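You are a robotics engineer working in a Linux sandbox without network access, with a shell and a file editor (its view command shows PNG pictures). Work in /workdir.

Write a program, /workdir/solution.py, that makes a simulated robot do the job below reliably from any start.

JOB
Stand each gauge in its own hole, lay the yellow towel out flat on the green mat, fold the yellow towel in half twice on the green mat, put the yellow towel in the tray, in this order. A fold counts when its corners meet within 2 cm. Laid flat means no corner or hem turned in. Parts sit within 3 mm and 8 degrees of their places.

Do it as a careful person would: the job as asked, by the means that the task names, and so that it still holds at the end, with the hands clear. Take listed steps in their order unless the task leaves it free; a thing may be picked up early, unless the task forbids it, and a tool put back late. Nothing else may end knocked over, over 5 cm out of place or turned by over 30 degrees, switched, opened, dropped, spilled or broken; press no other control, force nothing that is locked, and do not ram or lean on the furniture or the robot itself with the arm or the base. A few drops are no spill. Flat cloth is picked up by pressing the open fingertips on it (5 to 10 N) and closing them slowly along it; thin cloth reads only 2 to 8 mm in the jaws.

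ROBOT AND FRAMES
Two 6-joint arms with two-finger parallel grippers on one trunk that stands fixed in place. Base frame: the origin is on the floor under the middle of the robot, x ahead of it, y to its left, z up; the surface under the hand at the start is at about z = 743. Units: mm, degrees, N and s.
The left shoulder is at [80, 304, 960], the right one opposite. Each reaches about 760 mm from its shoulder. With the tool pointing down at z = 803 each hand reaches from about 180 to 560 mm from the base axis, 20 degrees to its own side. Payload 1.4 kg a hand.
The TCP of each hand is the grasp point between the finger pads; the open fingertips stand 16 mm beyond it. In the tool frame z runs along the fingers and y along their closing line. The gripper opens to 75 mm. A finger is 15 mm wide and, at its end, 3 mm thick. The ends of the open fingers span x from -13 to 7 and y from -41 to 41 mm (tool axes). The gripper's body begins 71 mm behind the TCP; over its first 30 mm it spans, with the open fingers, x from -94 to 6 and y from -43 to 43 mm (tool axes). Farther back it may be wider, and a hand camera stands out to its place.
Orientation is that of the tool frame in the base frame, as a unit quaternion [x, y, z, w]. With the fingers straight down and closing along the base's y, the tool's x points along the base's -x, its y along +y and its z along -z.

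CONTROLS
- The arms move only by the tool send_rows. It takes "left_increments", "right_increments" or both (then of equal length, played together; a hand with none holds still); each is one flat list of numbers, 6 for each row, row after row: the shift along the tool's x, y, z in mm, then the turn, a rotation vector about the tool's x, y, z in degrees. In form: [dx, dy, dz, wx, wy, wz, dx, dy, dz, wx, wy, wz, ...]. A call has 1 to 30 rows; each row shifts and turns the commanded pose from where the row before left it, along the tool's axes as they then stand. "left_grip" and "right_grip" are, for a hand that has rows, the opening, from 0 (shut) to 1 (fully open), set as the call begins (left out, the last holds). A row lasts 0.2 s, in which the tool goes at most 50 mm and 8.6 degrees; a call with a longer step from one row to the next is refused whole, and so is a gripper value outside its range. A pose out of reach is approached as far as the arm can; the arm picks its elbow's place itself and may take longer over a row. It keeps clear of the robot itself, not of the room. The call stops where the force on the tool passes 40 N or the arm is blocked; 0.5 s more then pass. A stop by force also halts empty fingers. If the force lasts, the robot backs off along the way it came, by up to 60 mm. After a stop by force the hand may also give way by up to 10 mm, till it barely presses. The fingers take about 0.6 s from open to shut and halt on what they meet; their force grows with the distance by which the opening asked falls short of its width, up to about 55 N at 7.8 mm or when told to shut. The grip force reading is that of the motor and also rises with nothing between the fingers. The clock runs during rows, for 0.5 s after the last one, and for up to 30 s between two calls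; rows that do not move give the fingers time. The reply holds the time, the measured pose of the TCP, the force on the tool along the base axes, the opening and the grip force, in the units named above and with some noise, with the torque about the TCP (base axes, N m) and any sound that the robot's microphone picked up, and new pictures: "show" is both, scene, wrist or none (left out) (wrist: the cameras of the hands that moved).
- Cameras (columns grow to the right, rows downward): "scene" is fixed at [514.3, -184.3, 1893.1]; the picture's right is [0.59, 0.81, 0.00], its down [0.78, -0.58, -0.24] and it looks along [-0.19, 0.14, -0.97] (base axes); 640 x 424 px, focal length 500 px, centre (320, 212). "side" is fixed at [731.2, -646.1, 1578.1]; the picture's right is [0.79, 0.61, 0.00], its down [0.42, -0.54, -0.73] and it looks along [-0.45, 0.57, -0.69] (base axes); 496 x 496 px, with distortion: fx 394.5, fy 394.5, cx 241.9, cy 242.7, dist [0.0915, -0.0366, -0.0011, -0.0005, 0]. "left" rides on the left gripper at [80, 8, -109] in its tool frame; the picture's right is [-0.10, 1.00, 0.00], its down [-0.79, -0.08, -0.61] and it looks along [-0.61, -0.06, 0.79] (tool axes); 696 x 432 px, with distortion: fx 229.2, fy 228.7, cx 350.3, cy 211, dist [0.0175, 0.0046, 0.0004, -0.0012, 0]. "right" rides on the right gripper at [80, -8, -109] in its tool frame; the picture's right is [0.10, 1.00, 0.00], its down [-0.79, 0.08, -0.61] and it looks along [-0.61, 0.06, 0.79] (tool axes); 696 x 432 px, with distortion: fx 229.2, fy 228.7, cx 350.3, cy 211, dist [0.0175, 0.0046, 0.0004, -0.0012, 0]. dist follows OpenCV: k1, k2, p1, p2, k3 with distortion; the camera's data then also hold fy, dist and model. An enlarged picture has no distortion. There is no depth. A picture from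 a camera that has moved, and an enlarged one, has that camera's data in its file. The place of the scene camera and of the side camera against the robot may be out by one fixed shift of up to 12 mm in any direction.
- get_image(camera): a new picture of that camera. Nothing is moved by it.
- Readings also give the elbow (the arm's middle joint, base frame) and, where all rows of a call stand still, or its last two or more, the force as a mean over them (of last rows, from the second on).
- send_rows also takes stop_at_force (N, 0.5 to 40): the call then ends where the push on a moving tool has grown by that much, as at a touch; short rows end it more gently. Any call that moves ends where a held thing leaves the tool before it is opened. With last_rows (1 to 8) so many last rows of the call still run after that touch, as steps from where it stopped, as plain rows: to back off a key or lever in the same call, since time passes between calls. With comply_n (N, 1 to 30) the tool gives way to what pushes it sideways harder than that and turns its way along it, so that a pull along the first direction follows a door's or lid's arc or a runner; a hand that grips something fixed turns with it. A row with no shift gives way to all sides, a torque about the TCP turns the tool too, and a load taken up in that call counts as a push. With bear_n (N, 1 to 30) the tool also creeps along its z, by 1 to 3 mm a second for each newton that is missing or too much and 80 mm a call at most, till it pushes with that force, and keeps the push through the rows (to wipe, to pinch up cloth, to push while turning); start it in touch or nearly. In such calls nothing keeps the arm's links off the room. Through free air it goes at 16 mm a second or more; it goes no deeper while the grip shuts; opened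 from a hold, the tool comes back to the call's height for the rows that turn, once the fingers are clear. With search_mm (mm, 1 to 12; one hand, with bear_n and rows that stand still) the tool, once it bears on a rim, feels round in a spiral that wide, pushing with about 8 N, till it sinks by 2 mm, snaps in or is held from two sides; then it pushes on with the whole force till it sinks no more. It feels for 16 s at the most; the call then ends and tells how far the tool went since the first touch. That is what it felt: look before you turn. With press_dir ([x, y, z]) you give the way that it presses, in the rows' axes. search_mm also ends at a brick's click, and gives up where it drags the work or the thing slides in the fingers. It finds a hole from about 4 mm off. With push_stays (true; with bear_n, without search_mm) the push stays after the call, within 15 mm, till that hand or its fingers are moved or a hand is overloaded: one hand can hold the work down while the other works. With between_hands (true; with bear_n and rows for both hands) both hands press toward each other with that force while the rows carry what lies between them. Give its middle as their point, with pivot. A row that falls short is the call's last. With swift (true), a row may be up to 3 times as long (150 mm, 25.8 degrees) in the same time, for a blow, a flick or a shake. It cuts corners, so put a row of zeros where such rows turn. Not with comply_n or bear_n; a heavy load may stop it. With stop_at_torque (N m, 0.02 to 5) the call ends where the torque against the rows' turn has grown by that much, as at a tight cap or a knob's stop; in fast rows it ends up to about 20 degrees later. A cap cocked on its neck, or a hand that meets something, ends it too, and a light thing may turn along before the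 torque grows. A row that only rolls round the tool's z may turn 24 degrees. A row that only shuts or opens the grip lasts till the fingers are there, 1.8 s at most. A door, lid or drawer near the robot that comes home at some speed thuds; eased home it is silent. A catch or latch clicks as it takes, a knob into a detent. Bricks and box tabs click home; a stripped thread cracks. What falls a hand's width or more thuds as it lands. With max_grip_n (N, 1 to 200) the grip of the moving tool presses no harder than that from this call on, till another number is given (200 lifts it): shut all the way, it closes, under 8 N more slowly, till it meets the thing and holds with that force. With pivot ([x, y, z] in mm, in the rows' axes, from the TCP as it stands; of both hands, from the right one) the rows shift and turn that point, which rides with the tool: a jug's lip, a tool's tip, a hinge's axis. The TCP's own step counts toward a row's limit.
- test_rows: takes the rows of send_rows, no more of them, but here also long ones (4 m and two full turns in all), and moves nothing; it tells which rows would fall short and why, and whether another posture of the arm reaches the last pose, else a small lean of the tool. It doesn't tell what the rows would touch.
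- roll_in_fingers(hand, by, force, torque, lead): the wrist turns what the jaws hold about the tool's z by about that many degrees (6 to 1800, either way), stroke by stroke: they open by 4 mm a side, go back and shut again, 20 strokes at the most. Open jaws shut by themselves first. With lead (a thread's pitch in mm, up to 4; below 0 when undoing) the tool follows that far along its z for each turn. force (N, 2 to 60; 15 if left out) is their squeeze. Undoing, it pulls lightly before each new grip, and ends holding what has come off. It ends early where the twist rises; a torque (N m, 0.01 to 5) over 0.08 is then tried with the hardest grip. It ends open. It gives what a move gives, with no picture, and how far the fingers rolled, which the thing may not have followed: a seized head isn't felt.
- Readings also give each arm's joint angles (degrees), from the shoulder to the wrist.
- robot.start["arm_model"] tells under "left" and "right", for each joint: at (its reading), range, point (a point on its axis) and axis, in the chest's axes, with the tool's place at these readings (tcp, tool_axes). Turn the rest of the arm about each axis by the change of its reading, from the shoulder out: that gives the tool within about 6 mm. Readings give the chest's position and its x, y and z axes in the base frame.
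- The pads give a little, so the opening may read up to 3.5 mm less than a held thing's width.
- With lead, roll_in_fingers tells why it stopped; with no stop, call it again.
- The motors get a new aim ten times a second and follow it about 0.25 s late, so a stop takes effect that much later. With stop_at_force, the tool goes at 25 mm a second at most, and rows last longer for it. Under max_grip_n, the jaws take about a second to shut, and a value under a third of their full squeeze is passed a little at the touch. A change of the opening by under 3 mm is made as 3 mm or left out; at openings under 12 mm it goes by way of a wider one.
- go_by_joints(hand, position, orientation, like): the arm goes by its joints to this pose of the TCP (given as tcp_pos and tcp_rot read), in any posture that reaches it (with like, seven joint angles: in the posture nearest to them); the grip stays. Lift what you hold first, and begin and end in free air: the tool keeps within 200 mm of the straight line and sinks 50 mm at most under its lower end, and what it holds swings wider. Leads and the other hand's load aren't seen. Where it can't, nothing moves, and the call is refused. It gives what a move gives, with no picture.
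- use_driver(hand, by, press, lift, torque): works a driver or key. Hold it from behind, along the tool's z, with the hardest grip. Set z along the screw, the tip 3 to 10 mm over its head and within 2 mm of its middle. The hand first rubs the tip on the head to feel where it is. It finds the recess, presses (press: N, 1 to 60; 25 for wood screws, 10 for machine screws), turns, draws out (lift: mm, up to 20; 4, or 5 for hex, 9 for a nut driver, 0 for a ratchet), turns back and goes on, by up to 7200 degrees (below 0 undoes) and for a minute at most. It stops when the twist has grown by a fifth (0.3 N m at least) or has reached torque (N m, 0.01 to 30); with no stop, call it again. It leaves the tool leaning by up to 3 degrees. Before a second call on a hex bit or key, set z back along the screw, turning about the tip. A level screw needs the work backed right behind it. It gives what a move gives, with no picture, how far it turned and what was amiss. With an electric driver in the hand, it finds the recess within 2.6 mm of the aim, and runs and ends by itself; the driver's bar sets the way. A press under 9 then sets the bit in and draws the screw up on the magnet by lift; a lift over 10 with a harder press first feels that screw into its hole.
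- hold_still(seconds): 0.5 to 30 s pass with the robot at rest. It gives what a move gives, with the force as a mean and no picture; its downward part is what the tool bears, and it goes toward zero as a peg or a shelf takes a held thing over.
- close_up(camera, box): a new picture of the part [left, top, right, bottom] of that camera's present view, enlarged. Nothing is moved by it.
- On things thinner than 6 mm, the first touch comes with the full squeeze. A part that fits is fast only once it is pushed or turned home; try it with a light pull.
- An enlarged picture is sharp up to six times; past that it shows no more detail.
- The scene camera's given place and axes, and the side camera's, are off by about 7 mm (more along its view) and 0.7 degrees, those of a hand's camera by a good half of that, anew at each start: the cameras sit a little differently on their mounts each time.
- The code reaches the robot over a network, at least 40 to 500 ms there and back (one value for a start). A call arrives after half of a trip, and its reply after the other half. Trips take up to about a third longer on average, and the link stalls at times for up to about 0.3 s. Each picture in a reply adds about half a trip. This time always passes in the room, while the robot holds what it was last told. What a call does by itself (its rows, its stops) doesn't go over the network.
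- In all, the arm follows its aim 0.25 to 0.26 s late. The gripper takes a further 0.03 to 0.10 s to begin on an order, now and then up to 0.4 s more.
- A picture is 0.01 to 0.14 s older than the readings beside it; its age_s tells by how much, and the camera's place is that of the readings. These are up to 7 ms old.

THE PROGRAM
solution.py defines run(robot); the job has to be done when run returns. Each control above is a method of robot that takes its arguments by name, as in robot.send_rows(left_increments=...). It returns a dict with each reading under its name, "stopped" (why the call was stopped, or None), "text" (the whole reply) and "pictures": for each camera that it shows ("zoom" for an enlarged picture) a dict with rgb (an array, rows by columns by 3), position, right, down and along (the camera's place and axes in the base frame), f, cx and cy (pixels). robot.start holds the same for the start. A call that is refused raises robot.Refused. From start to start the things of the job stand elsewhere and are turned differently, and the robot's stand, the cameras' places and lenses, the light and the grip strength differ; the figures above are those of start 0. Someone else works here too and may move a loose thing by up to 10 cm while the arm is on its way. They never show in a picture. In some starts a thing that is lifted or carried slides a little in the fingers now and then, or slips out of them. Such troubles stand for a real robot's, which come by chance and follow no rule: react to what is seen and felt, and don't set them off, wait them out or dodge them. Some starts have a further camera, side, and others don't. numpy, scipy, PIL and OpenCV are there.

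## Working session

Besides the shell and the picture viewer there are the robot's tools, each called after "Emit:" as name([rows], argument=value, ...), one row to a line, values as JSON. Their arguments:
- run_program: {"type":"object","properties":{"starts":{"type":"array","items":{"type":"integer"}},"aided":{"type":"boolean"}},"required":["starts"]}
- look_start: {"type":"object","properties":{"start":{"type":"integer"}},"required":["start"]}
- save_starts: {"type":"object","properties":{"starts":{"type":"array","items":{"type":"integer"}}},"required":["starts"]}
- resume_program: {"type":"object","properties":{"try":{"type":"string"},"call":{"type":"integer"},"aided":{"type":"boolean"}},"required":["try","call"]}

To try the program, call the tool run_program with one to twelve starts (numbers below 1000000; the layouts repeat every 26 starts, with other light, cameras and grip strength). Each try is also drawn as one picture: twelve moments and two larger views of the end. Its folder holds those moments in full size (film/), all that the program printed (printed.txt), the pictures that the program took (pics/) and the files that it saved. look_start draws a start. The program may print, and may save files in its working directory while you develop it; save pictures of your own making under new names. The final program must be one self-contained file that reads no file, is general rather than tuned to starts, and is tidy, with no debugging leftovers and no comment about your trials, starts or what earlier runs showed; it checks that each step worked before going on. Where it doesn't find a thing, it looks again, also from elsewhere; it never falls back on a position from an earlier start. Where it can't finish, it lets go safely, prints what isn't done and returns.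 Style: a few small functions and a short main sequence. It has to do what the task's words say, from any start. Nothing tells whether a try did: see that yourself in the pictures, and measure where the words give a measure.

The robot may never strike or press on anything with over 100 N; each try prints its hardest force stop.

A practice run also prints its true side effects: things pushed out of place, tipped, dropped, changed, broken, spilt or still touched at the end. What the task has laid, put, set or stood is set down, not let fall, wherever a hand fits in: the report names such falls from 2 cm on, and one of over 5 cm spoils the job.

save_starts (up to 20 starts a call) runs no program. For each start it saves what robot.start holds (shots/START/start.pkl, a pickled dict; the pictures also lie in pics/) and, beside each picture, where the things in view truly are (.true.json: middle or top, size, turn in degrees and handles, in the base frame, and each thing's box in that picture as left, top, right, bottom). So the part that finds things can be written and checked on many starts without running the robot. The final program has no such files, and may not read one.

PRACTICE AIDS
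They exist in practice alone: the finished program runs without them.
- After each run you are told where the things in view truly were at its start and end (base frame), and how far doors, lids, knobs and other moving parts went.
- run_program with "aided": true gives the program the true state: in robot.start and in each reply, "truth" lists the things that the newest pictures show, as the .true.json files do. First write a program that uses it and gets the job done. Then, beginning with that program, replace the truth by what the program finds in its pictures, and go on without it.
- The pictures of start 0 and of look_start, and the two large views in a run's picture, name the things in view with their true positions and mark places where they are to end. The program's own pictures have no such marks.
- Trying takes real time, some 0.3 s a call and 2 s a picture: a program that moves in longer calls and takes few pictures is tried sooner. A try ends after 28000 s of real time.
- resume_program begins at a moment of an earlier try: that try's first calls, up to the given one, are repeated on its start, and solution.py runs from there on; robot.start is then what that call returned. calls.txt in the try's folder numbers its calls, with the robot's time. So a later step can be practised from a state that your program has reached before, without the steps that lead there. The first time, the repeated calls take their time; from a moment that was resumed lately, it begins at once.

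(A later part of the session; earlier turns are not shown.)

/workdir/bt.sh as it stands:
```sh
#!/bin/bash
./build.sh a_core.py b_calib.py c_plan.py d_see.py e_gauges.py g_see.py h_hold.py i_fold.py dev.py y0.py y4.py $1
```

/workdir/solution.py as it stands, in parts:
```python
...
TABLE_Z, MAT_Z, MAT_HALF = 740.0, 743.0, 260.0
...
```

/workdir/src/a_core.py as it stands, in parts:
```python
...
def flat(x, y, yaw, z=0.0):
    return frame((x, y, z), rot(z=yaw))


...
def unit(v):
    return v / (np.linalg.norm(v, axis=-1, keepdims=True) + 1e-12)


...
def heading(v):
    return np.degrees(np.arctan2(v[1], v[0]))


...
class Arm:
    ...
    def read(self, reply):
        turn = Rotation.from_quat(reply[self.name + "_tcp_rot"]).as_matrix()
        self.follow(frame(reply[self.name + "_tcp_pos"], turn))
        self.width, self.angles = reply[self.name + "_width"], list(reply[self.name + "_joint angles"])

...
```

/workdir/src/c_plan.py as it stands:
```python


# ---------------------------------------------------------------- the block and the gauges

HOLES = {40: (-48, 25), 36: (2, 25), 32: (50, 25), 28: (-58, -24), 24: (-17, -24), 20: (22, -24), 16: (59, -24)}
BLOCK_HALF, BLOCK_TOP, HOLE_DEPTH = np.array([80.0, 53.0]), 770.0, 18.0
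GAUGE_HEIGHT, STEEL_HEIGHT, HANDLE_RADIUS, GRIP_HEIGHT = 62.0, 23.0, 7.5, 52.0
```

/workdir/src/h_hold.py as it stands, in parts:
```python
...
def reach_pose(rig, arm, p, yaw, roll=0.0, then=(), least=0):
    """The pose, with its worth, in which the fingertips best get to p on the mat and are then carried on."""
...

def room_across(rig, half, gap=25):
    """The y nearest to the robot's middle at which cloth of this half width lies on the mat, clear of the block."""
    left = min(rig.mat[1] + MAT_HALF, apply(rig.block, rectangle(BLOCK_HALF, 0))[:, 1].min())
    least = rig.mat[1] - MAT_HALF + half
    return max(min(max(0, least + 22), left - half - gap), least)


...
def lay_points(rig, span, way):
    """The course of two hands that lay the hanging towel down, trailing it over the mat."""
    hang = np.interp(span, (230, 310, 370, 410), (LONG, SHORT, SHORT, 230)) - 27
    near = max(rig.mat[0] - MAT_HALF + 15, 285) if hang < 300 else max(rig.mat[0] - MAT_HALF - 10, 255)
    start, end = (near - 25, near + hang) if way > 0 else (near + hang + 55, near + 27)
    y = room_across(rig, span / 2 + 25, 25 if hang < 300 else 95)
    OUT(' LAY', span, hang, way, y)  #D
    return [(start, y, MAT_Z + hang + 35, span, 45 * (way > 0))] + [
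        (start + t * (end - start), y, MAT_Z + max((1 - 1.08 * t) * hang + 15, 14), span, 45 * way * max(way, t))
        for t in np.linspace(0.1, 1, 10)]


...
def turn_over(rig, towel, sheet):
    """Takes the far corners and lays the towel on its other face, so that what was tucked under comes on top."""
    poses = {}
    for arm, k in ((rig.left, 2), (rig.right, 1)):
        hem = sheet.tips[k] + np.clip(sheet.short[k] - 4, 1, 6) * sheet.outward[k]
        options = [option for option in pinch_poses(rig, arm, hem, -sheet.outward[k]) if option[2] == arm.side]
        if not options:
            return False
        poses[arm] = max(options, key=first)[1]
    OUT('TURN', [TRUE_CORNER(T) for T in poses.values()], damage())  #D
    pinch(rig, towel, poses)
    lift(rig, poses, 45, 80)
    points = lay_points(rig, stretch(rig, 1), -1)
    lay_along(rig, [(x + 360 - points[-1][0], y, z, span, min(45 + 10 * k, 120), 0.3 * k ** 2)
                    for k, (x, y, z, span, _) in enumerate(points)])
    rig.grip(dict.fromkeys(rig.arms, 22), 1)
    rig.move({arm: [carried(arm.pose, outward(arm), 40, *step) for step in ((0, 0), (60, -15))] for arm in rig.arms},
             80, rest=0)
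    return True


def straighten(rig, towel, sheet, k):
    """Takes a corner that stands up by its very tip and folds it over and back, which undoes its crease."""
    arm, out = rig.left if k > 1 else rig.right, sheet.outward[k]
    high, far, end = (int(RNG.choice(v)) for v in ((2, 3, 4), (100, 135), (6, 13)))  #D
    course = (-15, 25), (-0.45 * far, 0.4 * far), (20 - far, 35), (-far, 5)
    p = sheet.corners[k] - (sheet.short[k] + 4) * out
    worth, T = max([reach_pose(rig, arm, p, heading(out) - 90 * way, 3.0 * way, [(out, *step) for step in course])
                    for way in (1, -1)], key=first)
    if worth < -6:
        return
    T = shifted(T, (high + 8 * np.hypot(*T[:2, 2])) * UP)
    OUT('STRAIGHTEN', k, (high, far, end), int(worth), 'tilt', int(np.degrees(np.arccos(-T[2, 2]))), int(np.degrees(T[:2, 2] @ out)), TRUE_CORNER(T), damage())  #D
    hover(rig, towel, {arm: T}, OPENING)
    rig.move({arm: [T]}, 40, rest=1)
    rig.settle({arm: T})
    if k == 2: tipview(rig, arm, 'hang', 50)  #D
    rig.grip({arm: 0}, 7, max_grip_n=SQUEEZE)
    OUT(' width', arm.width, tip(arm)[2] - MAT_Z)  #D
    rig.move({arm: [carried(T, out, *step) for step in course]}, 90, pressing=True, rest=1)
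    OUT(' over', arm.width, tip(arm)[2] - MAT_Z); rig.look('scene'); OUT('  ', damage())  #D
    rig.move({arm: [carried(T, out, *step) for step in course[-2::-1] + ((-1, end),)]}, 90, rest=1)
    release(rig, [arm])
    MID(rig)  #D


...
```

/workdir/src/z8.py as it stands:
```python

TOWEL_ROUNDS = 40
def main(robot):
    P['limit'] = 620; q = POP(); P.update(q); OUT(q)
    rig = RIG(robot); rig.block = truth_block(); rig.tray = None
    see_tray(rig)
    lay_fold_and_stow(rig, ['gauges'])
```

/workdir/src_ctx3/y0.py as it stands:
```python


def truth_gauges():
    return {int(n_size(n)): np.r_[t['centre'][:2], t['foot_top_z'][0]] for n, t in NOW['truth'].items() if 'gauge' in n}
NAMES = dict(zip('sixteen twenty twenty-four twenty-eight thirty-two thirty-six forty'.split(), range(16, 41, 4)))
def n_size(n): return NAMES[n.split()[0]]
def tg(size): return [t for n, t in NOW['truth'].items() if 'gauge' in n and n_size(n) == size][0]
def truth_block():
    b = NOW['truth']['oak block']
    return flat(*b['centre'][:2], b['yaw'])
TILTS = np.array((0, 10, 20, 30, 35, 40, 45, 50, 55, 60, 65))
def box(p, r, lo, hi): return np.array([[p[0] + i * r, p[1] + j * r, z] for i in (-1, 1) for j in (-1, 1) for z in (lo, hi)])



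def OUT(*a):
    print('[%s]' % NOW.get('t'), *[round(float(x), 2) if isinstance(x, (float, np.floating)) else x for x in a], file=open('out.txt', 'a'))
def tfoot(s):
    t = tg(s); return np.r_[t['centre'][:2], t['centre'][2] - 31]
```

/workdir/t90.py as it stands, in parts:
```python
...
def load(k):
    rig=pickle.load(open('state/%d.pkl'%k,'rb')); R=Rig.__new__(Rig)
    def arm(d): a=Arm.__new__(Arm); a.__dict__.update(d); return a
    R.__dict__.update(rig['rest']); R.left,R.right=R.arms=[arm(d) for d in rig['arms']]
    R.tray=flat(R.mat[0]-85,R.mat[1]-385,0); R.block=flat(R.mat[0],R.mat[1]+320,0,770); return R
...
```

```bash
cd /workdir; cat > t91.py <<'E'
import json,glob
exec(open('t90.py').read().split("if __name__")[0])
for s in range(1,25):
    rig=load(s)
    tr={t['name']:t for f in glob.glob('shots/%d/**/*.true.json'%s,recursive=True) for t in (lambda j: j if isinstance(j,list) else j.get('things',j))(json.load(open(f)))}
    b=tr['oak block']; rig.block=flat(*b['centre'][:2],b['yaw'],770); res=[]
    for gap in (60,95):
      y=room_across(rig,200,gap)
      for x in (450,480):
        r=[]
        for k,sg in ((2,(1,1)),(1,(1,-1)),(0,(-1,-1))):
          out=unit(np.array(sg,float)); p=np.array([x,y])+np.multiply(sg,(138,198))-14*out
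          arm=rig.left if k>1 else rig.right; far=135
          course=(-15,25),(-0.45*far,0.4*far),(20-far,35),(-far,5)
          w,T=max([(lambda o:(o[0]-abs(t)/6,o[1]))(reach_pose(rig,arm,p,heading(out)-90*way+t,3.0*way,[(out,*st) for st in course])) for way in (1,-1) for t in (0,15,-15)],key=first)
          r.append(int(w))
        res.append(r)
    print(s,rig.mat[:2].astype(int),int(y),res)
E
python3 t91.py
```

```text
1 [505 -50] -85 [[1, 4, 6], [-3, 3, 6], [3, 4, 6], [0, 3, 6]]
2 [ 455 -100] -135 [[3, 5, 6], [3, 4, 6], [3, 5, 6], [3, 4, 6]]
3 [556 -49] -84 [[3, 4, 6], [3, 3, 6], [3, 4, 6], [3, 3, 6]]
4 [555 -51] -86 [[4, 4, 6], [3, 3, 6], [4, 4, 6], [3, 3, 6]]
5 [506 -50] -85 [[4, 4, 6], [3, 3, 6], [3, 4, 6], [3, 3, 6]]
6 [ 505 -101] -136 [[4, 4, 6], [3, 3, 6], [3, 4, 6], [3, 3, 6]]
7 [557  50] 12 [[4, 4, 6], [3, 3, 6], [4, 4, 6], [3, 3, 6]]
8 [505 -50] -90 [[4, 4, 6], [-12, 3, 6], [3, 4, 6], [1, 3, 6]]
9 [507 -48] -83 [[3, 5, 6], [3, 4, 6], [3, 5, 6], [2, 4, 6]]
10 [ 457 -101] -136 [[1, 4, 6], [0, 4, 6], [3, 4, 6], [2, 3, 6]]
11 [508 -50] -85 [[0, 4, 6], [-11, 3, 6], [3, 4, 6], [0, 3, 6]]
12 [ 556 -100] -135 [[4, 5, 6], [3, 4, 6], [3, 5, 6], [3, 4, 6]]
13 [556 -50] -85 [[1, 4, 6], [1, 4, 6], [4, 4, 6], [3, 4, 6]]
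14 [456 -50] -85 [[1, 4, 6], [-4, 3, 6], [3, 4, 6], [3, 3, 6]]
15 [ 556 -100] -135 [[4, 4, 6], [3, 4, 6], [3, 4, 6], [3, 3, 6]]
16 [ 555 -100] -135 [[3, 4, 6], [3, 3, 6], [3, 4, 6], [2, 3, 6]]
17 [457   0] -35 [[4, 4, 6], [3, 3, 6], [4, 4, 6], [3, 3, 6]]
18 [555 -49] -84 [[4, 4, 6], [3, 3, 6], [4, 4, 6], [3, 3, 6]]
19 [ 556 -149] -184 [[3, 4, 6], [3, 3, 6], [3, 4, 6], [2, 3, 6]]
20 [557 -49] -84 [[3, 4, 6], [2, 3, 6], [3, 4, 6], [2, 3, 6]]
21 [507 -50] -89 [[4, 4, 6], [3, 3, 6], [3, 4, 6], [3, 3, 6]]
22 [458 -50] -85 [[4, 4, 6], [1, 3, 6], [3, 4, 6], [3, 3, 6]]
23 [ 556 -101] -136 [[1, 5, 6], [1, 4, 6], [3, 5, 6], [3, 4, 6]]
24 [506   0] -34 [[4, 4, 6], [3, 3, 6], [4, 4, 6], [3, 4, 6]]
```

```bash
cd /workdir; python3 - <<'E'
s=open('src/h_hold.py').read()
s=s.replace('def room_across(rig, half, gap=25):','def room_across(rig, half, gap=85):')
s=s.replace('room_across(rig, span / 2 + 25, 25 if hang < 300 else 95)','room_across(rig, span / 2 + 25)')
s=s.replace('least = rig.mat[1] - MAT_HALF + half\n    return max(min(max(0, least + 22), left - half - gap), least)','least = rig.mat[1] - MAT_HALF + half + 15\n    return max(min(0, left - half - gap), least)')
s=s.replace('x + 360 - points','x + 352 - points')
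s=s.replace('''    worth, T = max([reach_pose(rig, arm, p, heading(out) - 90 * way, 3.0 * way, [(out, *step) for step in course])
                    for way in (1, -1)], key=first)
''','''    options = [(worth - abs(turn) / 4, T) for way, turn in product((1, -1), (0, 15, -15)) for worth, T in [
        reach_pose(rig, arm, p, heading(out) - 90 * way + turn, 3.0 * way, [(out, *step) for step in course])]]
    worth, T = max(options, key=first)
''')
open('src/h_hold.py','w').write(s)
E
./bt.sh z8.py; python3 -c "import ast;ast.parse(open('solution.py').read())"
```

```text
(no output)
```

Emit:
run_program(starts=[1,2,3,4,5,6,7,8,9,10,11,12], aided=true)

```text
start 1: the program ran to its end; ended at 655 s after 303 calls; force stops 0; side effects: none; picture: runs/125_start1/film.png
truly, at the start (base frame, mm): oak block middle [567.0, 305.0, 755.0], turned -156.0 degrees; sixteen millimetre gauge middle [442.0, 327.0, 771.0], turned 140.0 degrees; twenty millimetre gauge middle [265.0, 307.0, 771.0], turned -77.0 degrees; twenty-four millimetre gauge middle [373.0, 345.0, 771.0], turned -66.0 degrees; twenty-eight millimetre gauge middle [537.0, 422.0, 771.0], turned 25.0 degrees; thirty-two millimetre gauge middle [388.0, 421.0, 771.0], turned -86.0 degrees; thirty-six millimetre gauge middle [250.0, 229.0, 771.0], turned 156.0 degrees; forty millimetre gauge middle [322.0, 278.0, 771.0], turned -43.0 degrees; yellow towel middle [374.0, -144.0, 764.0], its own corners [[379.0, -191.0, 744.0], [462.0, -206.0, 772.0], [487.0, -156.0, 744.0], [315.0, -13.0, 744.0]], 28% lying open; green mat top [505.0, -50.0, 743.0], turned -90.0 degrees; tray top [420.0, -435.0, 744.0], turned -90.0 degrees
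truly, at the end (base frame, mm): oak block middle [567.0, 305.0, 755.0], turned -156.0 degrees; sixteen millimetre gauge middle [442.0, 327.0, 771.0], turned 140.0 degrees; twenty millimetre gauge middle [265.0, 307.0, 771.0], turned -77.0 degrees; twenty-four millimetre gauge middle [373.0, 345.0, 771.0], turned -66.0 degrees; twenty-eight millimetre gauge middle [537.0, 422.0, 771.0], turned 25.0 degrees; thirty-two millimetre gauge middle [388.0, 421.0, 771.0], turned -86.0 degrees; thirty-six millimetre gauge middle [250.0, 229.0, 771.0], turned 156.0 degrees; forty millimetre gauge middle [322.0, 278.0, 771.0], turned -43.0 degrees; yellow towel middle [522.0, -56.0, 752.0], its own corners [[498.0, -138.0, 744.0], [354.0, -150.0, 750.0], [610.0, 103.0, 757.0], [616.0, 102.0, 762.0]], 52% lying open; green mat top [505.0, -50.0, 743.0], turned -90.0 degrees; tray top [420.0, -435.0, 744.0], turned -90.0 degrees; tray middle [420.0, -435.0, 755.0], turned -90.0 degrees
[17 22s] calib [506.1 -50.4  -0.2] 0.61 5 5
[110 218s] STOPPED stopped in row 5 (left hand): the held thing left the tool; the commanded pose is now the measured one
[128 253s] STOPPED stopped in row 5 (right hand): the held thing left the tool; the commanded pose is now the measured one
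real 1498 cpu 14

start 2: the program ran to its end; ended at 479 s after 229 calls; force stops 0; side effects: none; picture: runs/125_start2/film.png
truly, at the start (base frame, mm): oak block middle [581.0, 369.0, 755.0], turned -156.0 degrees; sixteen millimetre gauge middle [350.0, 355.0, 771.0], turned 38.0 degrees; twenty millimetre gauge middle [329.0, 451.0, 771.0], turned -106.0 degrees; twenty-four millimetre gauge middle [220.0, 215.0, 771.0], turned -139.0 degrees; twenty-eight millimetre gauge middle [395.0, 324.0, 771.0], turned 86.0 degrees; thirty-two millimetre gauge middle [464.0, 227.0, 771.0], turned -171.0 degrees; thirty-six millimetre gauge middle [335.0, 245.0, 771.0], turned -96.0 degrees; forty millimetre gauge middle [241.0, 318.0, 771.0], turned -150.0 degrees; yellow towel middle [306.0, -195.0, 762.0], its own corners [[308.0, -246.0, 744.0], [375.0, -261.0, 777.0], [420.0, -151.0, 744.0], [208.0, -70.0, 744.0]], 33% lying open; green mat top [455.0, -100.0, 743.0], turned -90.0 degrees; tray top [370.0, -485.0, 744.0], turned -90.0 degrees
truly, at the end (base frame, mm): oak block middle [581.0, 369.0, 755.0], turned -156.0 degrees; sixteen millimetre gauge middle [350.0, 355.0, 771.0], turned 38.0 degrees; twenty millimetre gauge middle [329.0, 451.0, 771.0], turned -106.0 degrees; twenty-four millimetre gauge middle [220.0, 215.0, 771.0], turned -139.0 degrees; twenty-eight millimetre gauge middle [395.0, 324.0, 771.0], turned 86.0 degrees; thirty-two millimetre gauge middle [464.0, 227.0, 771.0], turned -171.0 degrees; thirty-six millimetre gauge middle [335.0, 245.0, 771.0], turned -96.0 degrees; forty millimetre gauge middle [241.0, 318.0, 771.0], turned -150.0 degrees; yellow towel middle [399.0, -489.0, 748.0], its own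 corners [[463.0, -400.0, 756.0], [461.0, -410.0, 759.0], [467.0, -392.0, 745.0], [462.0, -396.0, 757.0]], 26% lying open; green mat top [455.0, -100.0, 743.0], turned -90.0 degrees; tray top [370.0, -485.0, 744.0], turned -90.0 degrees; tray middle [370.0, -485.0, 755.0], turned -90.0 degrees
[17 20s] calib [ 455.9 -100.2    0.1] 2.49 5 5
[67 131s] STOPPED stopped in row 2 (left hand): the arm was blocked (arm near the other arm); the commanded pose is now the measured one
real 1065 cpu 11

start 3: the program ran to its end; ended at 795 s after 328 calls; force stops 0; side effects: none; picture: runs/125_start3/film.png
truly, at the start (base frame, mm): oak block middle [616.0, 358.0, 755.0], turned 92.0 degrees; sixteen millimetre gauge middle [417.0, 350.0, 771.0], turned -143.0 degrees; twenty millimetre gauge middle [561.0, 243.0, 771.0], turned -93.0 degrees; twenty-four millimetre gauge middle [347.0, 432.0, 771.0], turned 70.0 degrees; twenty-eight millimetre gauge middle [328.0, 344.0, 771.0], turned -174.0 degrees; thirty-two millimetre gauge middle [521.0, 384.0, 771.0], turned 3.0 degrees; thirty-six millimetre gauge middle [467.0, 312.0, 771.0], turned 82.0 degrees; forty millimetre gauge middle [436.0, 418.0, 771.0], turned -166.0 degrees; yellow towel middle [382.0, -214.0, 761.0], its own corners [[383.0, -276.0, 744.0], [398.0, -371.0, 772.0], [406.0, -157.0, 744.0], [267.0, -136.0, 741.0]], 29% lying open; green mat top [555.0, -50.0, 743.0], turned -90.0 degrees; tray top [470.0, -435.0, 744.0], turned -90.0 degrees; tray middle [470.0, -435.0, 755.0], turned -90.0 degrees
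truly, at the end (base frame, mm): oak block middle [616.0, 358.0, 755.0], turned 92.0 degrees; sixteen millimetre gauge middle [417.0, 350.0, 771.0], turned -143.0 degrees; twenty millimetre gauge middle [561.0, 243.0, 771.0], turned -93.0 degrees; twenty-four millimetre gauge middle [347.0, 432.0, 771.0], turned 70.0 degrees; twenty-eight millimetre gauge middle [328.0, 344.0, 771.0], turned -174.0 degrees; thirty-two millimetre gauge middle [521.0, 384.0, 771.0], turned 3.0 degrees; thirty-six millimetre gauge middle [467.0, 312.0, 771.0], turned 82.0 degrees; forty millimetre gauge middle [436.0, 418.0, 771.0], turned -166.0 degrees; yellow towel middle [449.0, -439.0, 748.0], its own corners [[508.0, -334.0, 750.0], [508.0, -335.0, 756.0], [507.0, -354.0, 749.0], [506.0, -359.0, 750.0]], 26% lying open; green mat top [555.0, -50.0, 743.0], turned -90.0 degrees; tray top [470.0, -434.0, 744.0], turned -90.0 degrees; tray middle [470.0, -434.0, 755.0], turned -90.0 degrees
[17 26s] calib [556.4 -50.    0.2] 0.62 5 5
real 1841 cpu 16

start 4: the program ran to its end; ended at 676 s after 325 calls; force stops 0; side effects: none; picture: runs/125_start4/film.png
truly, at the start (base frame, mm): oak block middle [679.0, 353.0, 755.0], turned 178.0 degrees; sixteen millimetre gauge middle [439.0, 467.0, 771.0], turned 74.0 degrees; twenty millimetre gauge middle [564.0, 293.0, 771.0], turned 139.0 degrees; twenty-four millimetre gauge middle [562.0, 474.0, 771.0], turned -24.0 degrees; twenty-eight millimetre gauge middle [441.0, 277.0, 771.0], turned -48.0 degrees; thirty-two millimetre gauge middle [380.0, 414.0, 771.0], turned -161.0 degrees; thirty-six millimetre gauge middle [448.0, 389.0, 771.0], turned 69.0 degrees; forty millimetre gauge middle [522.0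, 356.0, 771.0], turned -177.0 degrees; yellow towel middle [391.0, -194.0, 760.0], its own corners [[364.0, -223.0, 744.0], [447.0, -329.0, 769.0], [454.0, -222.0, 744.0], [340.0, -50.0, 744.0]], 31% lying open; green mat top [555.0, -50.0, 743.0], turned -90.0 degrees; tray top [470.0, -435.0, 744.0], turned -90.0 degrees; tray middle [470.0, -435.0, 755.0], turned -90.0 degrees
truly, at the end (base frame, mm): oak block middle [679.0, 353.0, 755.0], turned 178.0 degrees; sixteen millimetre gauge middle [439.0, 467.0, 771.0], turned 74.0 degrees; twenty millimetre gauge middle [564.0, 293.0, 771.0], turned 139.0 degrees; twenty-four millimetre gauge middle [562.0, 474.0, 771.0], turned -24.0 degrees; twenty-eight millimetre gauge middle [441.0, 277.0, 771.0], turned -48.0 degrees; thirty-two millimetre gauge middle [380.0, 414.0, 771.0], turned -161.0 degrees; thirty-six millimetre gauge middle [448.0, 389.0, 771.0], turned 69.0 degrees; forty millimetre gauge middle [522.0, 356.0, 771.0], turned -177.0 degrees; yellow towel middle [456.0, -71.0, 744.0], its own corners [[584.0, 130.0, 744.0], [327.0, 104.0, 752.0], [328.0, -270.0, 754.0], [600.0, -263.0, 744.0]], 99% lying open; green mat top [555.0, -50.0, 743.0], turned -90.0 degrees; tray top [470.0, -435.0, 744.0], turned -90.0 degrees; tray middle [470.0, -435.0, 755.0], turned -90.0 degrees
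[17 21s] calib [555.4 -50.8  -0.1] 0.72 5 5
[111 226s] STOPPED stopped in row 25 (left hand): the arm was blocked; the commanded pose is now the measured one
real 1502 cpu 14

start 5: the program ran to its end; ended at 691 s after 311 calls; force stops 0; side effects: none; picture: runs/125_start5/film.png
truly, at the start (base frame, mm): oak block middle [611.0, 345.0, 755.0], turned 42.0 degrees; sixteen millimetre gauge middle [448.0, 433.0, 771.0], turned -42.0 degrees; twenty millimetre gauge middle [328.0, 221.0, 771.0], turned 70.0 degrees; twenty-four millimetre gauge middle [300.0, 270.0, 771.0], turned -142.0 degrees; twenty-eight millimetre gauge middle [396.0, 407.0, 771.0], turned -97.0 degrees; thirty-two millimetre gauge middle [401.0, 265.0, 771.0], turned -100.0 degrees; thirty-six millimetre gauge middle [371.0, 339.0, 771.0], turned 86.0 degrees; forty millimetre gauge middle [374.0, 499.0, 771.0], turned -69.0 degrees; yellow towel middle [331.0, -192.0, 763.0], its own corners [[317.0, -240.0, 744.0], [427.0, -219.0, 773.0], [438.0, -172.0, 744.0], [235.0, -97.0, 743.0]], 27% lying open; green mat top [505.0, -50.0, 743.0], turned -90.0 degrees; tray top [420.0, -435.0, 744.0], turned -90.0 degrees; tray middle [420.0, -435.0, 755.0], turned -90.0 degrees
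truly, at the end (base frame, mm): oak block middle [611.0, 345.0, 755.0], turned 42.0 degrees; sixteen millimetre gauge middle [448.0, 433.0, 771.0], turned -42.0 degrees; twenty millimetre gauge middle [278.0, 234.0, 750.0], turned -144.0 degrees; twenty-four millimetre gauge middle [300.0, 270.0, 771.0], turned -142.0 degrees; twenty-eight millimetre gauge middle [396.0, 407.0, 771.0], turned -97.0 degrees; thirty-two millimetre gauge middle [424.0, 360.0, 771.0], turned -87.0 degrees; thirty-six millimetre gauge middle [371.0, 339.0, 771.0], turned 86.0 degrees; forty millimetre gauge middle [374.0, 499.0, 771.0], turned -69.0 degrees; yellow towel middle [455.0, -78.0, 745.0], its own corners [[322.0, 119.0, 752.0], [579.0, 108.0, 744.0], [592.0, -276.0, 747.0], [316.0, -268.0, 747.0]], 97% lying open; green mat top [505.0, -50.0, 743.0], turned -90.0 degrees; tray top [420.0, -435.0, 744.0], turned -90.0 degrees; tray middle [420.0, -435.0, 755.0], turned -90.0 degrees
[17 24s] calib [506.4 -50.1   0.1] 0.63 5 5
[34 61s] STOPPED stopped in row 4 (right hand): the held thing left the tool; the commanded pose is now the measured one
real 1588 cpu 15

start 6: the program ran to its end; ended at 599 s after 249 calls; force stops 0; side effects: none; picture: runs/125_start6/film.png
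truly, at the start (base frame, mm): oak block middle [615.0, 263.0, 755.0], turned -90.0 degrees; sixteen millimetre gauge middle [431.0, 281.0, 771.0], turned 95.0 degrees; twenty millimetre gauge middle [317.0, 196.0, 771.0], turned -107.0 degrees; twenty-four millimetre gauge middle [493.0, 272.0, 771.0], turned -29.0 degrees; twenty-eight millimetre gauge middle [437.0, 342.0, 771.0], turned 105.0 degrees; thirty-two millimetre gauge middle [457.0, 448.0, 771.0], turned -61.0 degrees; thirty-six millimetre gauge middle [323.0, 372.0, 771.0], turned 26.0 degrees; forty millimetre gauge middle [342.0, 262.0, 771.0], turned -32.0 degrees; yellow towel middle [394.0, -228.0, 760.0], its own corners [[396.0, -276.0, 744.0], [481.0, -288.0, 772.0], [519.0, -178.0, 744.0], [282.0, -127.0, 744.0]], 32% lying open; green mat top [505.0, -100.0, 743.0], turned -90.0 degrees; tray top [420.0, -485.0, 744.0], turned -90.0 degrees
truly, at the end (base frame, mm): oak block middle [615.0, 263.0, 755.0], turned -90.0 degrees; sixteen millimetre gauge middle [431.0, 281.0, 771.0], turned 95.0 degrees; twenty millimetre gauge middle [317.0, 196.0, 771.0], turned -107.0 degrees; twenty-four millimetre gauge middle [493.0, 272.0, 771.0], turned -29.0 degrees; twenty-eight millimetre gauge middle [437.0, 342.0, 771.0], turned 105.0 degrees; thirty-two millimetre gauge middle [457.0, 448.0, 771.0], turned -61.0 degrees; thirty-six millimetre gauge middle [323.0, 372.0, 771.0], turned 26.0 degrees; forty millimetre gauge middle [342.0, 262.0, 771.0], turned -32.0 degrees; yellow towel middle [415.0, -486.0, 748.0], its own corners [[481.0, -396.0, 745.0], [483.0, -395.0, 749.0], [481.0, -395.0, 751.0], [477.0, -408.0, 766.0]], 26% lying open; green mat top [505.0, -100.0, 743.0], turned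 -90.0 degrees; tray top [420.0, -485.0, 744.0], turned -90.0 degrees; tray middle [420.0, -485.0, 755.0], turned -90.0 degrees
[17 26s] calib [ 505.1 -101.8   -0.2] 0.76 5 5
real 1239 cpu 11

start 7: the program ran to its end; ended at 655 s after 305 calls; force stops 0; side effects: none; picture: runs/125_start7/film.png
truly, at the start (base frame, mm): oak block middle [613.0, 405.0, 755.0], turned 13.0 degrees; sixteen millimetre gauge middle [356.0, 399.0, 771.0], turned 4.0 degrees; twenty millimetre gauge middle [457.0, 529.0, 771.0], turned -146.0 degrees; twenty-four millimetre gauge middle [474.0, 462.0, 771.0], turned 29.0 degrees; twenty-eight millimetre gauge middle [400.0, 371.0, 771.0], turned 151.0 degrees; thirty-two millimetre gauge middle [360.0, 500.0, 771.0], turned -91.0 degrees; thirty-six millimetre gauge middle [525.0, 589.0, 771.0], turned 156.0 degrees; forty millimetre gauge middle [330.0, 564.0, 771.0], turned -46.0 degrees; yellow towel middle [376.0, -97.0, 762.0], its own corners [[378.0, -144.0, 744.0], [473.0, -140.0, 744.0], [461.0, -54.0, 744.0], [324.0, 23.0, 744.0]], 31% lying open; green mat top [555.0, 50.0, 743.0], turned -90.0 degrees; tray top [470.0, -335.0, 744.0], turned -90.0 degrees
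truly, at the end (base frame, mm): oak block middle [613.0, 405.0, 755.0], turned 13.0 degrees; sixteen millimetre gauge middle [356.0, 399.0, 771.0], turned 4.0 degrees; twenty millimetre gauge middle [457.0, 529.0, 771.0], turned -146.0 degrees; twenty-four millimetre gauge middle [474.0, 462.0, 771.0], turned 29.0 degrees; twenty-eight millimetre gauge middle [400.0, 371.0, 771.0], turned 151.0 degrees; thirty-two millimetre gauge middle [360.0, 500.0, 771.0], turned -91.0 degrees; thirty-six millimetre gauge middle [525.0, 589.0, 771.0], turned 156.0 degrees; forty millimetre gauge middle [330.0, 564.0, 771.0], turned -46.0 degrees; yellow towel middle [451.0, -337.0, 748.0], its own corners [[520.0, -248.0, 749.0], [518.0, -258.0, 751.0], [523.0, -247.0, 745.0], [523.0, -246.0, 747.0]], 26% lying open; green mat top [555.0, 50.0, 743.0], turned -90.0 degrees; tray top [470.0, -335.0, 744.0], turned -90.0 degrees; tray middle [470.0, -335.0, 755.0], turned -90.0 degrees
[17 23s] calib [557.   50.5   0.1] 0.67 5 5
[98 191s] held back dict_values([np.float64(0.40443237500772256), np.float64(24.24779939812429)])
[119 238s] held back dict_values([np.float64(1.5285173518898745), np.float64(24.045033948219974)])
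[206 431s] held back dict_values([np.float64(1.7583615779569328), np.float64(19.05213783408416)])
real 1533 cpu 15

start 8: the program ran to its end; ended at 401 s after 201 calls; force stops 0; side effects: none; picture: runs/125_start8/film.png
truly, at the start (base frame, mm): oak block middle [532.0, 297.0, 755.0], turned -72.0 degrees; sixteen millimetre gauge middle [416.0, 358.0, 771.0], turned -154.0 degrees; twenty millimetre gauge middle [356.0, 326.0, 771.0], turned -8.0 degrees; twenty-four millimetre gauge middle [359.0, 259.0, 771.0], turned -20.0 degrees; twenty-eight millimetre gauge middle [295.0, 363.0, 771.0], turned 137.0 degrees; thirty-two millimetre gauge middle [416.0, 302.0, 771.0], turned 71.0 degrees; thirty-six millimetre gauge middle [380.0, 416.0, 771.0], turned 33.0 degrees; forty millimetre gauge middle [601.0, 451.0, 771.0], turned -25.0 degrees; yellow towel middle [364.0, -148.0, 764.0], its own corners [[345.0, -200.0, 744.0], [413.0, -244.0, 757.0], [444.0, -191.0, 744.0], [337.0, 3.0, 744.0]], 27% lying open; green mat top [505.0, -50.0, 743.0], turned -90.0 degrees; tray top [420.0, -435.0, 744.0], turned -90.0 degrees
truly, at the end (base frame, mm): oak block middle [532.0, 297.0, 755.0], turned -72.0 degrees; sixteen millimetre gauge middle [416.0, 358.0, 771.0], turned -154.0 degrees; twenty millimetre gauge middle [356.0, 326.0, 771.0], turned -8.0 degrees; twenty-four millimetre gauge middle [359.0, 259.0, 771.0], turned -20.0 degrees; twenty-eight millimetre gauge middle [295.0, 363.0, 771.0], turned 137.0 degrees; thirty-two millimetre gauge middle [416.0, 302.0, 771.0], turned 71.0 degrees; thirty-six millimetre gauge middle [380.0, 416.0, 771.0], turned 33.0 degrees; forty millimetre gauge middle [601.0, 451.0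, 771.0], turned -25.0 degrees; yellow towel middle [414.0, -434.0, 747.0], its own corners [[477.0, -340.0, 754.0], [478.0, -349.0, 754.0], [481.0, -344.0, 746.0], [482.0, -343.0, 753.0]], 27% lying open; green mat top [505.0, -50.0, 743.0], turned -90.0 degrees; tray top [420.0, -435.0, 744.0], turned -90.0 degrees; tray middle [420.0, -435.0, 755.0], turned -90.0 degrees
[17 20s] calib [505.6 -50.3  -0.2] 0.66 5 5
real 904 cpu 9

start 9: the program ran to its end; ended at 696 s after 290 calls; force stops 0; side effects: none; picture: runs/125_start9/film.png
truly, at the start (base frame, mm): oak block middle [623.0, 356.0, 755.0], turned 174.0 degrees; sixteen millimetre gauge middle [505.0, 402.0, 771.0], turned -143.0 degrees; twenty millimetre gauge middle [260.0, 389.0, 771.0], turned 98.0 degrees; twenty-four millimetre gauge middle [387.0, 244.0, 771.0], turned -121.0 degrees; twenty-eight millimetre gauge middle [447.0, 334.0, 771.0], turned 179.0 degrees; thirty-two millimetre gauge middle [266.0, 295.0, 771.0], turned -159.0 degrees; thirty-six millimetre gauge middle [344.0, 436.0, 771.0], turned -134.0 degrees; forty millimetre gauge middle [528.0, 252.0, 771.0], turned 72.0 degrees; yellow towel middle [338.0, -208.0, 766.0], its own corners [[337.0, -263.0, 744.0], [457.0, -216.0, 744.0], [428.0, -170.0, 744.0], [237.0, -149.0, 743.0]], 25% lying open; green mat top [505.0, -50.0, 743.0], turned -90.0 degrees; tray top [420.0, -435.0, 744.0], turned -90.0 degrees
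truly, at the end (base frame, mm): oak block middle [623.0, 356.0, 755.0], turned 174.0 degrees; sixteen millimetre gauge middle [505.0, 402.0, 771.0], turned -143.0 degrees; twenty millimetre gauge middle [260.0, 389.0, 771.0], turned 98.0 degrees; twenty-four millimetre gauge middle [387.0, 244.0, 771.0], turned -121.0 degrees; twenty-eight millimetre gauge middle [447.0, 334.0, 771.0], turned 179.0 degrees; thirty-two millimetre gauge middle [266.0, 295.0, 771.0], turned -159.0 degrees; thirty-six millimetre gauge middle [344.0, 436.0, 771.0], turned -134.0 degrees; forty millimetre gauge middle [528.0, 252.0, 771.0], turned 72.0 degrees; yellow towel middle [466.0, -60.0, 744.0], its own corners [[601.0, -252.0, 746.0], [330.0, -252.0, 753.0], [333.0, 136.0, 745.0], [594.0, 126.0, 748.0]], 98% lying open; green mat top [505.0, -50.0, 743.0], turned -90.0 degrees; tray top [420.0, -435.0, 744.0], turned -90.0 degrees; tray middle [420.0, -435.0, 755.0], turned -90.0 degrees
[17 27s] calib [507.4 -49.    0.3] 0.7 5 5
[67 152s] STOPPED stopped in row 8 (right hand): the held thing left the tool; the commanded pose is now the measured one
real 1508 cpu 13

start 10: the program ran to its end; ended at 655 s after 296 calls; force stops 0; side effects: none; picture: runs/125_start10/film.png
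truly, at the start (base frame, mm): oak block middle [438.0, 243.0, 755.0], turned 0.0 degrees; sixteen millimetre gauge middle [292.0, 219.0, 771.0], turned 17.0 degrees; twenty millimetre gauge middle [451.0, 337.0, 771.0], turned 165.0 degrees; twenty-four millimetre gauge middle [319.0, 440.0, 771.0], turned 117.0 degrees; twenty-eight millimetre gauge middle [366.0, 371.0, 771.0], turned 139.0 degrees; thirty-two millimetre gauge middle [234.0, 225.0, 771.0], turned 109.0 degrees; thirty-six millimetre gauge middle [218.0, 334.0, 771.0], turned -46.0 degrees; forty millimetre gauge middle [450.0, 450.0, 771.0], turned 9.0 degrees; yellow towel middle [332.0, -209.0, 762.0], its own corners [[334.0, -256.0, 744.0], [428.0, -248.0, 744.0], [442.0, -181.0, 744.0], [247.0, -82.0, 744.0]], 31% lying open; green mat top [455.0, -100.0, 743.0], turned -90.0 degrees; tray top [370.0, -485.0, 744.0], turned -90.0 degrees
truly, at the end (base frame, mm): oak block middle [438.0, 243.0, 755.0], turned 0.0 degrees; sixteen millimetre gauge middle [292.0, 219.0, 771.0], turned 17.0 degrees; twenty millimetre gauge middle [451.0, 337.0, 771.0], turned 165.0 degrees; twenty-four millimetre gauge middle [319.0, 440.0, 771.0], turned 117.0 degrees; twenty-eight millimetre gauge middle [366.0, 371.0, 771.0], turned 139.0 degrees; thirty-two millimetre gauge middle [234.0, 225.0, 771.0], turned 109.0 degrees; thirty-six millimetre gauge middle [218.0, 334.0, 771.0], turned -46.0 degrees; forty millimetre gauge middle [450.0, 450.0, 771.0], turned 9.0 degrees; yellow towel middle [449.0, -145.0, 745.0], its own corners [[301.0, -304.0, 744.0], [562.0, -344.0, 744.0], [595.0, 44.0, 744.0], [322.0, 48.0, 744.0]], 96% lying open; green mat top [455.0, -100.0, 743.0], turned -90.0 degrees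; tray top [370.0, -485.0, 744.0], turned -90.0 degrees; tray middle [370.0, -485.0, 755.0], turned -90.0 degrees
[17 22s] calib [ 456.8 -101.1   -0.2] 0.62 5 5
real 1315 cpu 12

start 11: the program ran to its end; ended at 659 s after 272 calls; force stops 0; side effects: none; picture: runs/125_start11/film.png
truly, at the start (base frame, mm): oak block middle [524.0, 312.0, 755.0], turned -88.0 degrees; sixteen millimetre gauge middle [284.0, 328.0, 771.0], turned -32.0 degrees; twenty millimetre gauge middle [440.0, 390.0, 771.0], turned 6.0 degrees; twenty-four millimetre gauge middle [329.0, 330.0, 771.0], turned 0.0 degrees; twenty-eight millimetre gauge middle [270.0, 435.0, 771.0], turned -152.0 degrees; thirty-two millimetre gauge middle [649.0, 260.0, 771.0], turned 96.0 degrees; thirty-six millimetre gauge middle [583.0, 442.0, 771.0], turned -82.0 degrees; forty millimetre gauge middle [353.0, 250.0, 771.0], turned 29.0 degrees; yellow towel middle [303.0, -206.0, 764.0], its own corners [[284.0, -252.0, 744.0], [342.0, -322.0, 784.0], [300.0, -280.0, 792.0], [248.0, -70.0, 744.0]], 23% lying open; green mat top [505.0, -50.0, 743.0], turned -90.0 degrees; tray top [420.0, -435.0, 744.0], turned -90.0 degrees
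truly, at the end (base frame, mm): oak block middle [524.0, 312.0, 755.0], turned -88.0 degrees; sixteen millimetre gauge middle [284.0, 328.0, 771.0], turned -32.0 degrees; twenty millimetre gauge middle [440.0, 390.0, 771.0], turned 6.0 degrees; twenty-four millimetre gauge middle [329.0, 330.0, 771.0], turned 0.0 degrees; twenty-eight millimetre gauge middle [270.0, 435.0, 771.0], turned -152.0 degrees; thirty-two millimetre gauge middle [649.0, 260.0, 771.0], turned 96.0 degrees; thirty-six millimetre gauge middle [583.0, 442.0, 771.0], turned -82.0 degrees; forty millimetre gauge middle [353.0, 250.0, 771.0], turned 29.0 degrees; yellow towel middle [450.0, -63.0, 746.0], its own corners [[317.0, -225.0, 746.0], [556.0, -245.0, 744.0], [597.0, 126.0, 744.0], [328.0, 116.0, 744.0]], 93% lying open; green mat top [505.0, -50.0, 743.0], turned -90.0 degrees; tray top [420.0, -435.0, 744.0], turned -90.0 degrees; tray middle [420.0, -435.0, 755.0], turned -90.0 degrees
[17 26s] calib [508.3 -50.7   0.4] 0.65 5 5
[244 592s] STOPPED stopped in row 4 (right hand): the held thing left the tool; the commanded pose is now the measured one
real 1545 cpu 15

start 12: the program ran to its end; ended at 628 s after 298 calls; force stops 0; side effects: none; picture: runs/125_start12/film.png
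truly, at the start (base frame, mm): oak block middle [630.0, 251.0, 755.0], turned 26.0 degrees; sixteen millimetre gauge middle [374.0, 349.0, 771.0], turned -33.0 degrees; twenty millimetre gauge middle [452.0, 225.0, 771.0], turned 160.0 degrees; twenty-four millimetre gauge middle [309.0, 231.0, 771.0], turned -170.0 degrees; twenty-eight millimetre gauge middle [315.0, 293.0, 771.0], turned 52.0 degrees; thirty-two millimetre gauge middle [614.0, 417.0, 771.0], turned 157.0 degrees; thirty-six millimetre gauge middle [436.0, 389.0, 771.0], turned 73.0 degrees; forty millimetre gauge middle [428.0, 306.0, 771.0], turned 161.0 degrees; yellow towel middle [393.0, -248.0, 763.0], its own corners [[365.0, -280.0, 744.0], [418.0, -367.0, 769.0], [447.0, -268.0, 744.0], [372.0, -128.0, 744.0]], 25% lying open; green mat top [555.0, -100.0, 743.0], turned -90.0 degrees; tray top [470.0, -485.0, 744.0], turned -90.0 degrees
truly, at the end (base frame, mm): oak block middle [630.0, 251.0, 755.0], turned 26.0 degrees; sixteen millimetre gauge middle [374.0, 349.0, 771.0], turned -33.0 degrees; twenty millimetre gauge middle [452.0, 225.0, 771.0], turned 160.0 degrees; twenty-four millimetre gauge middle [309.0, 231.0, 771.0], turned -170.0 degrees; twenty-eight millimetre gauge middle [315.0, 293.0, 771.0], turned 52.0 degrees; thirty-two millimetre gauge middle [614.0, 417.0, 771.0], turned 157.0 degrees; thirty-six millimetre gauge middle [436.0, 389.0, 771.0], turned 73.0 degrees; forty millimetre gauge middle [428.0, 306.0, 771.0], turned 161.0 degrees; yellow towel middle [439.0, -475.0, 749.0], its own corners [[497.0, -394.0, 752.0], [507.0, -411.0, 756.0], [505.0, -382.0, 768.0], [502.0, -386.0, 772.0]], 27% lying open; green mat top [555.0, -100.0, 743.0], turned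 -90.0 degrees; tray top [470.0, -482.0, 744.0], turned -90.0 degrees; tray middle [470.0, -482.0, 755.0], turned -90.0 degrees
[17 20s] calib [ 556.2 -100.6    0.1] 0.76 5 5
[104 206s] STOPPED stopped in row 4 (right hand): the held thing left the tool; the commanded pose is now the measured one
real 1485 cpu 14
```

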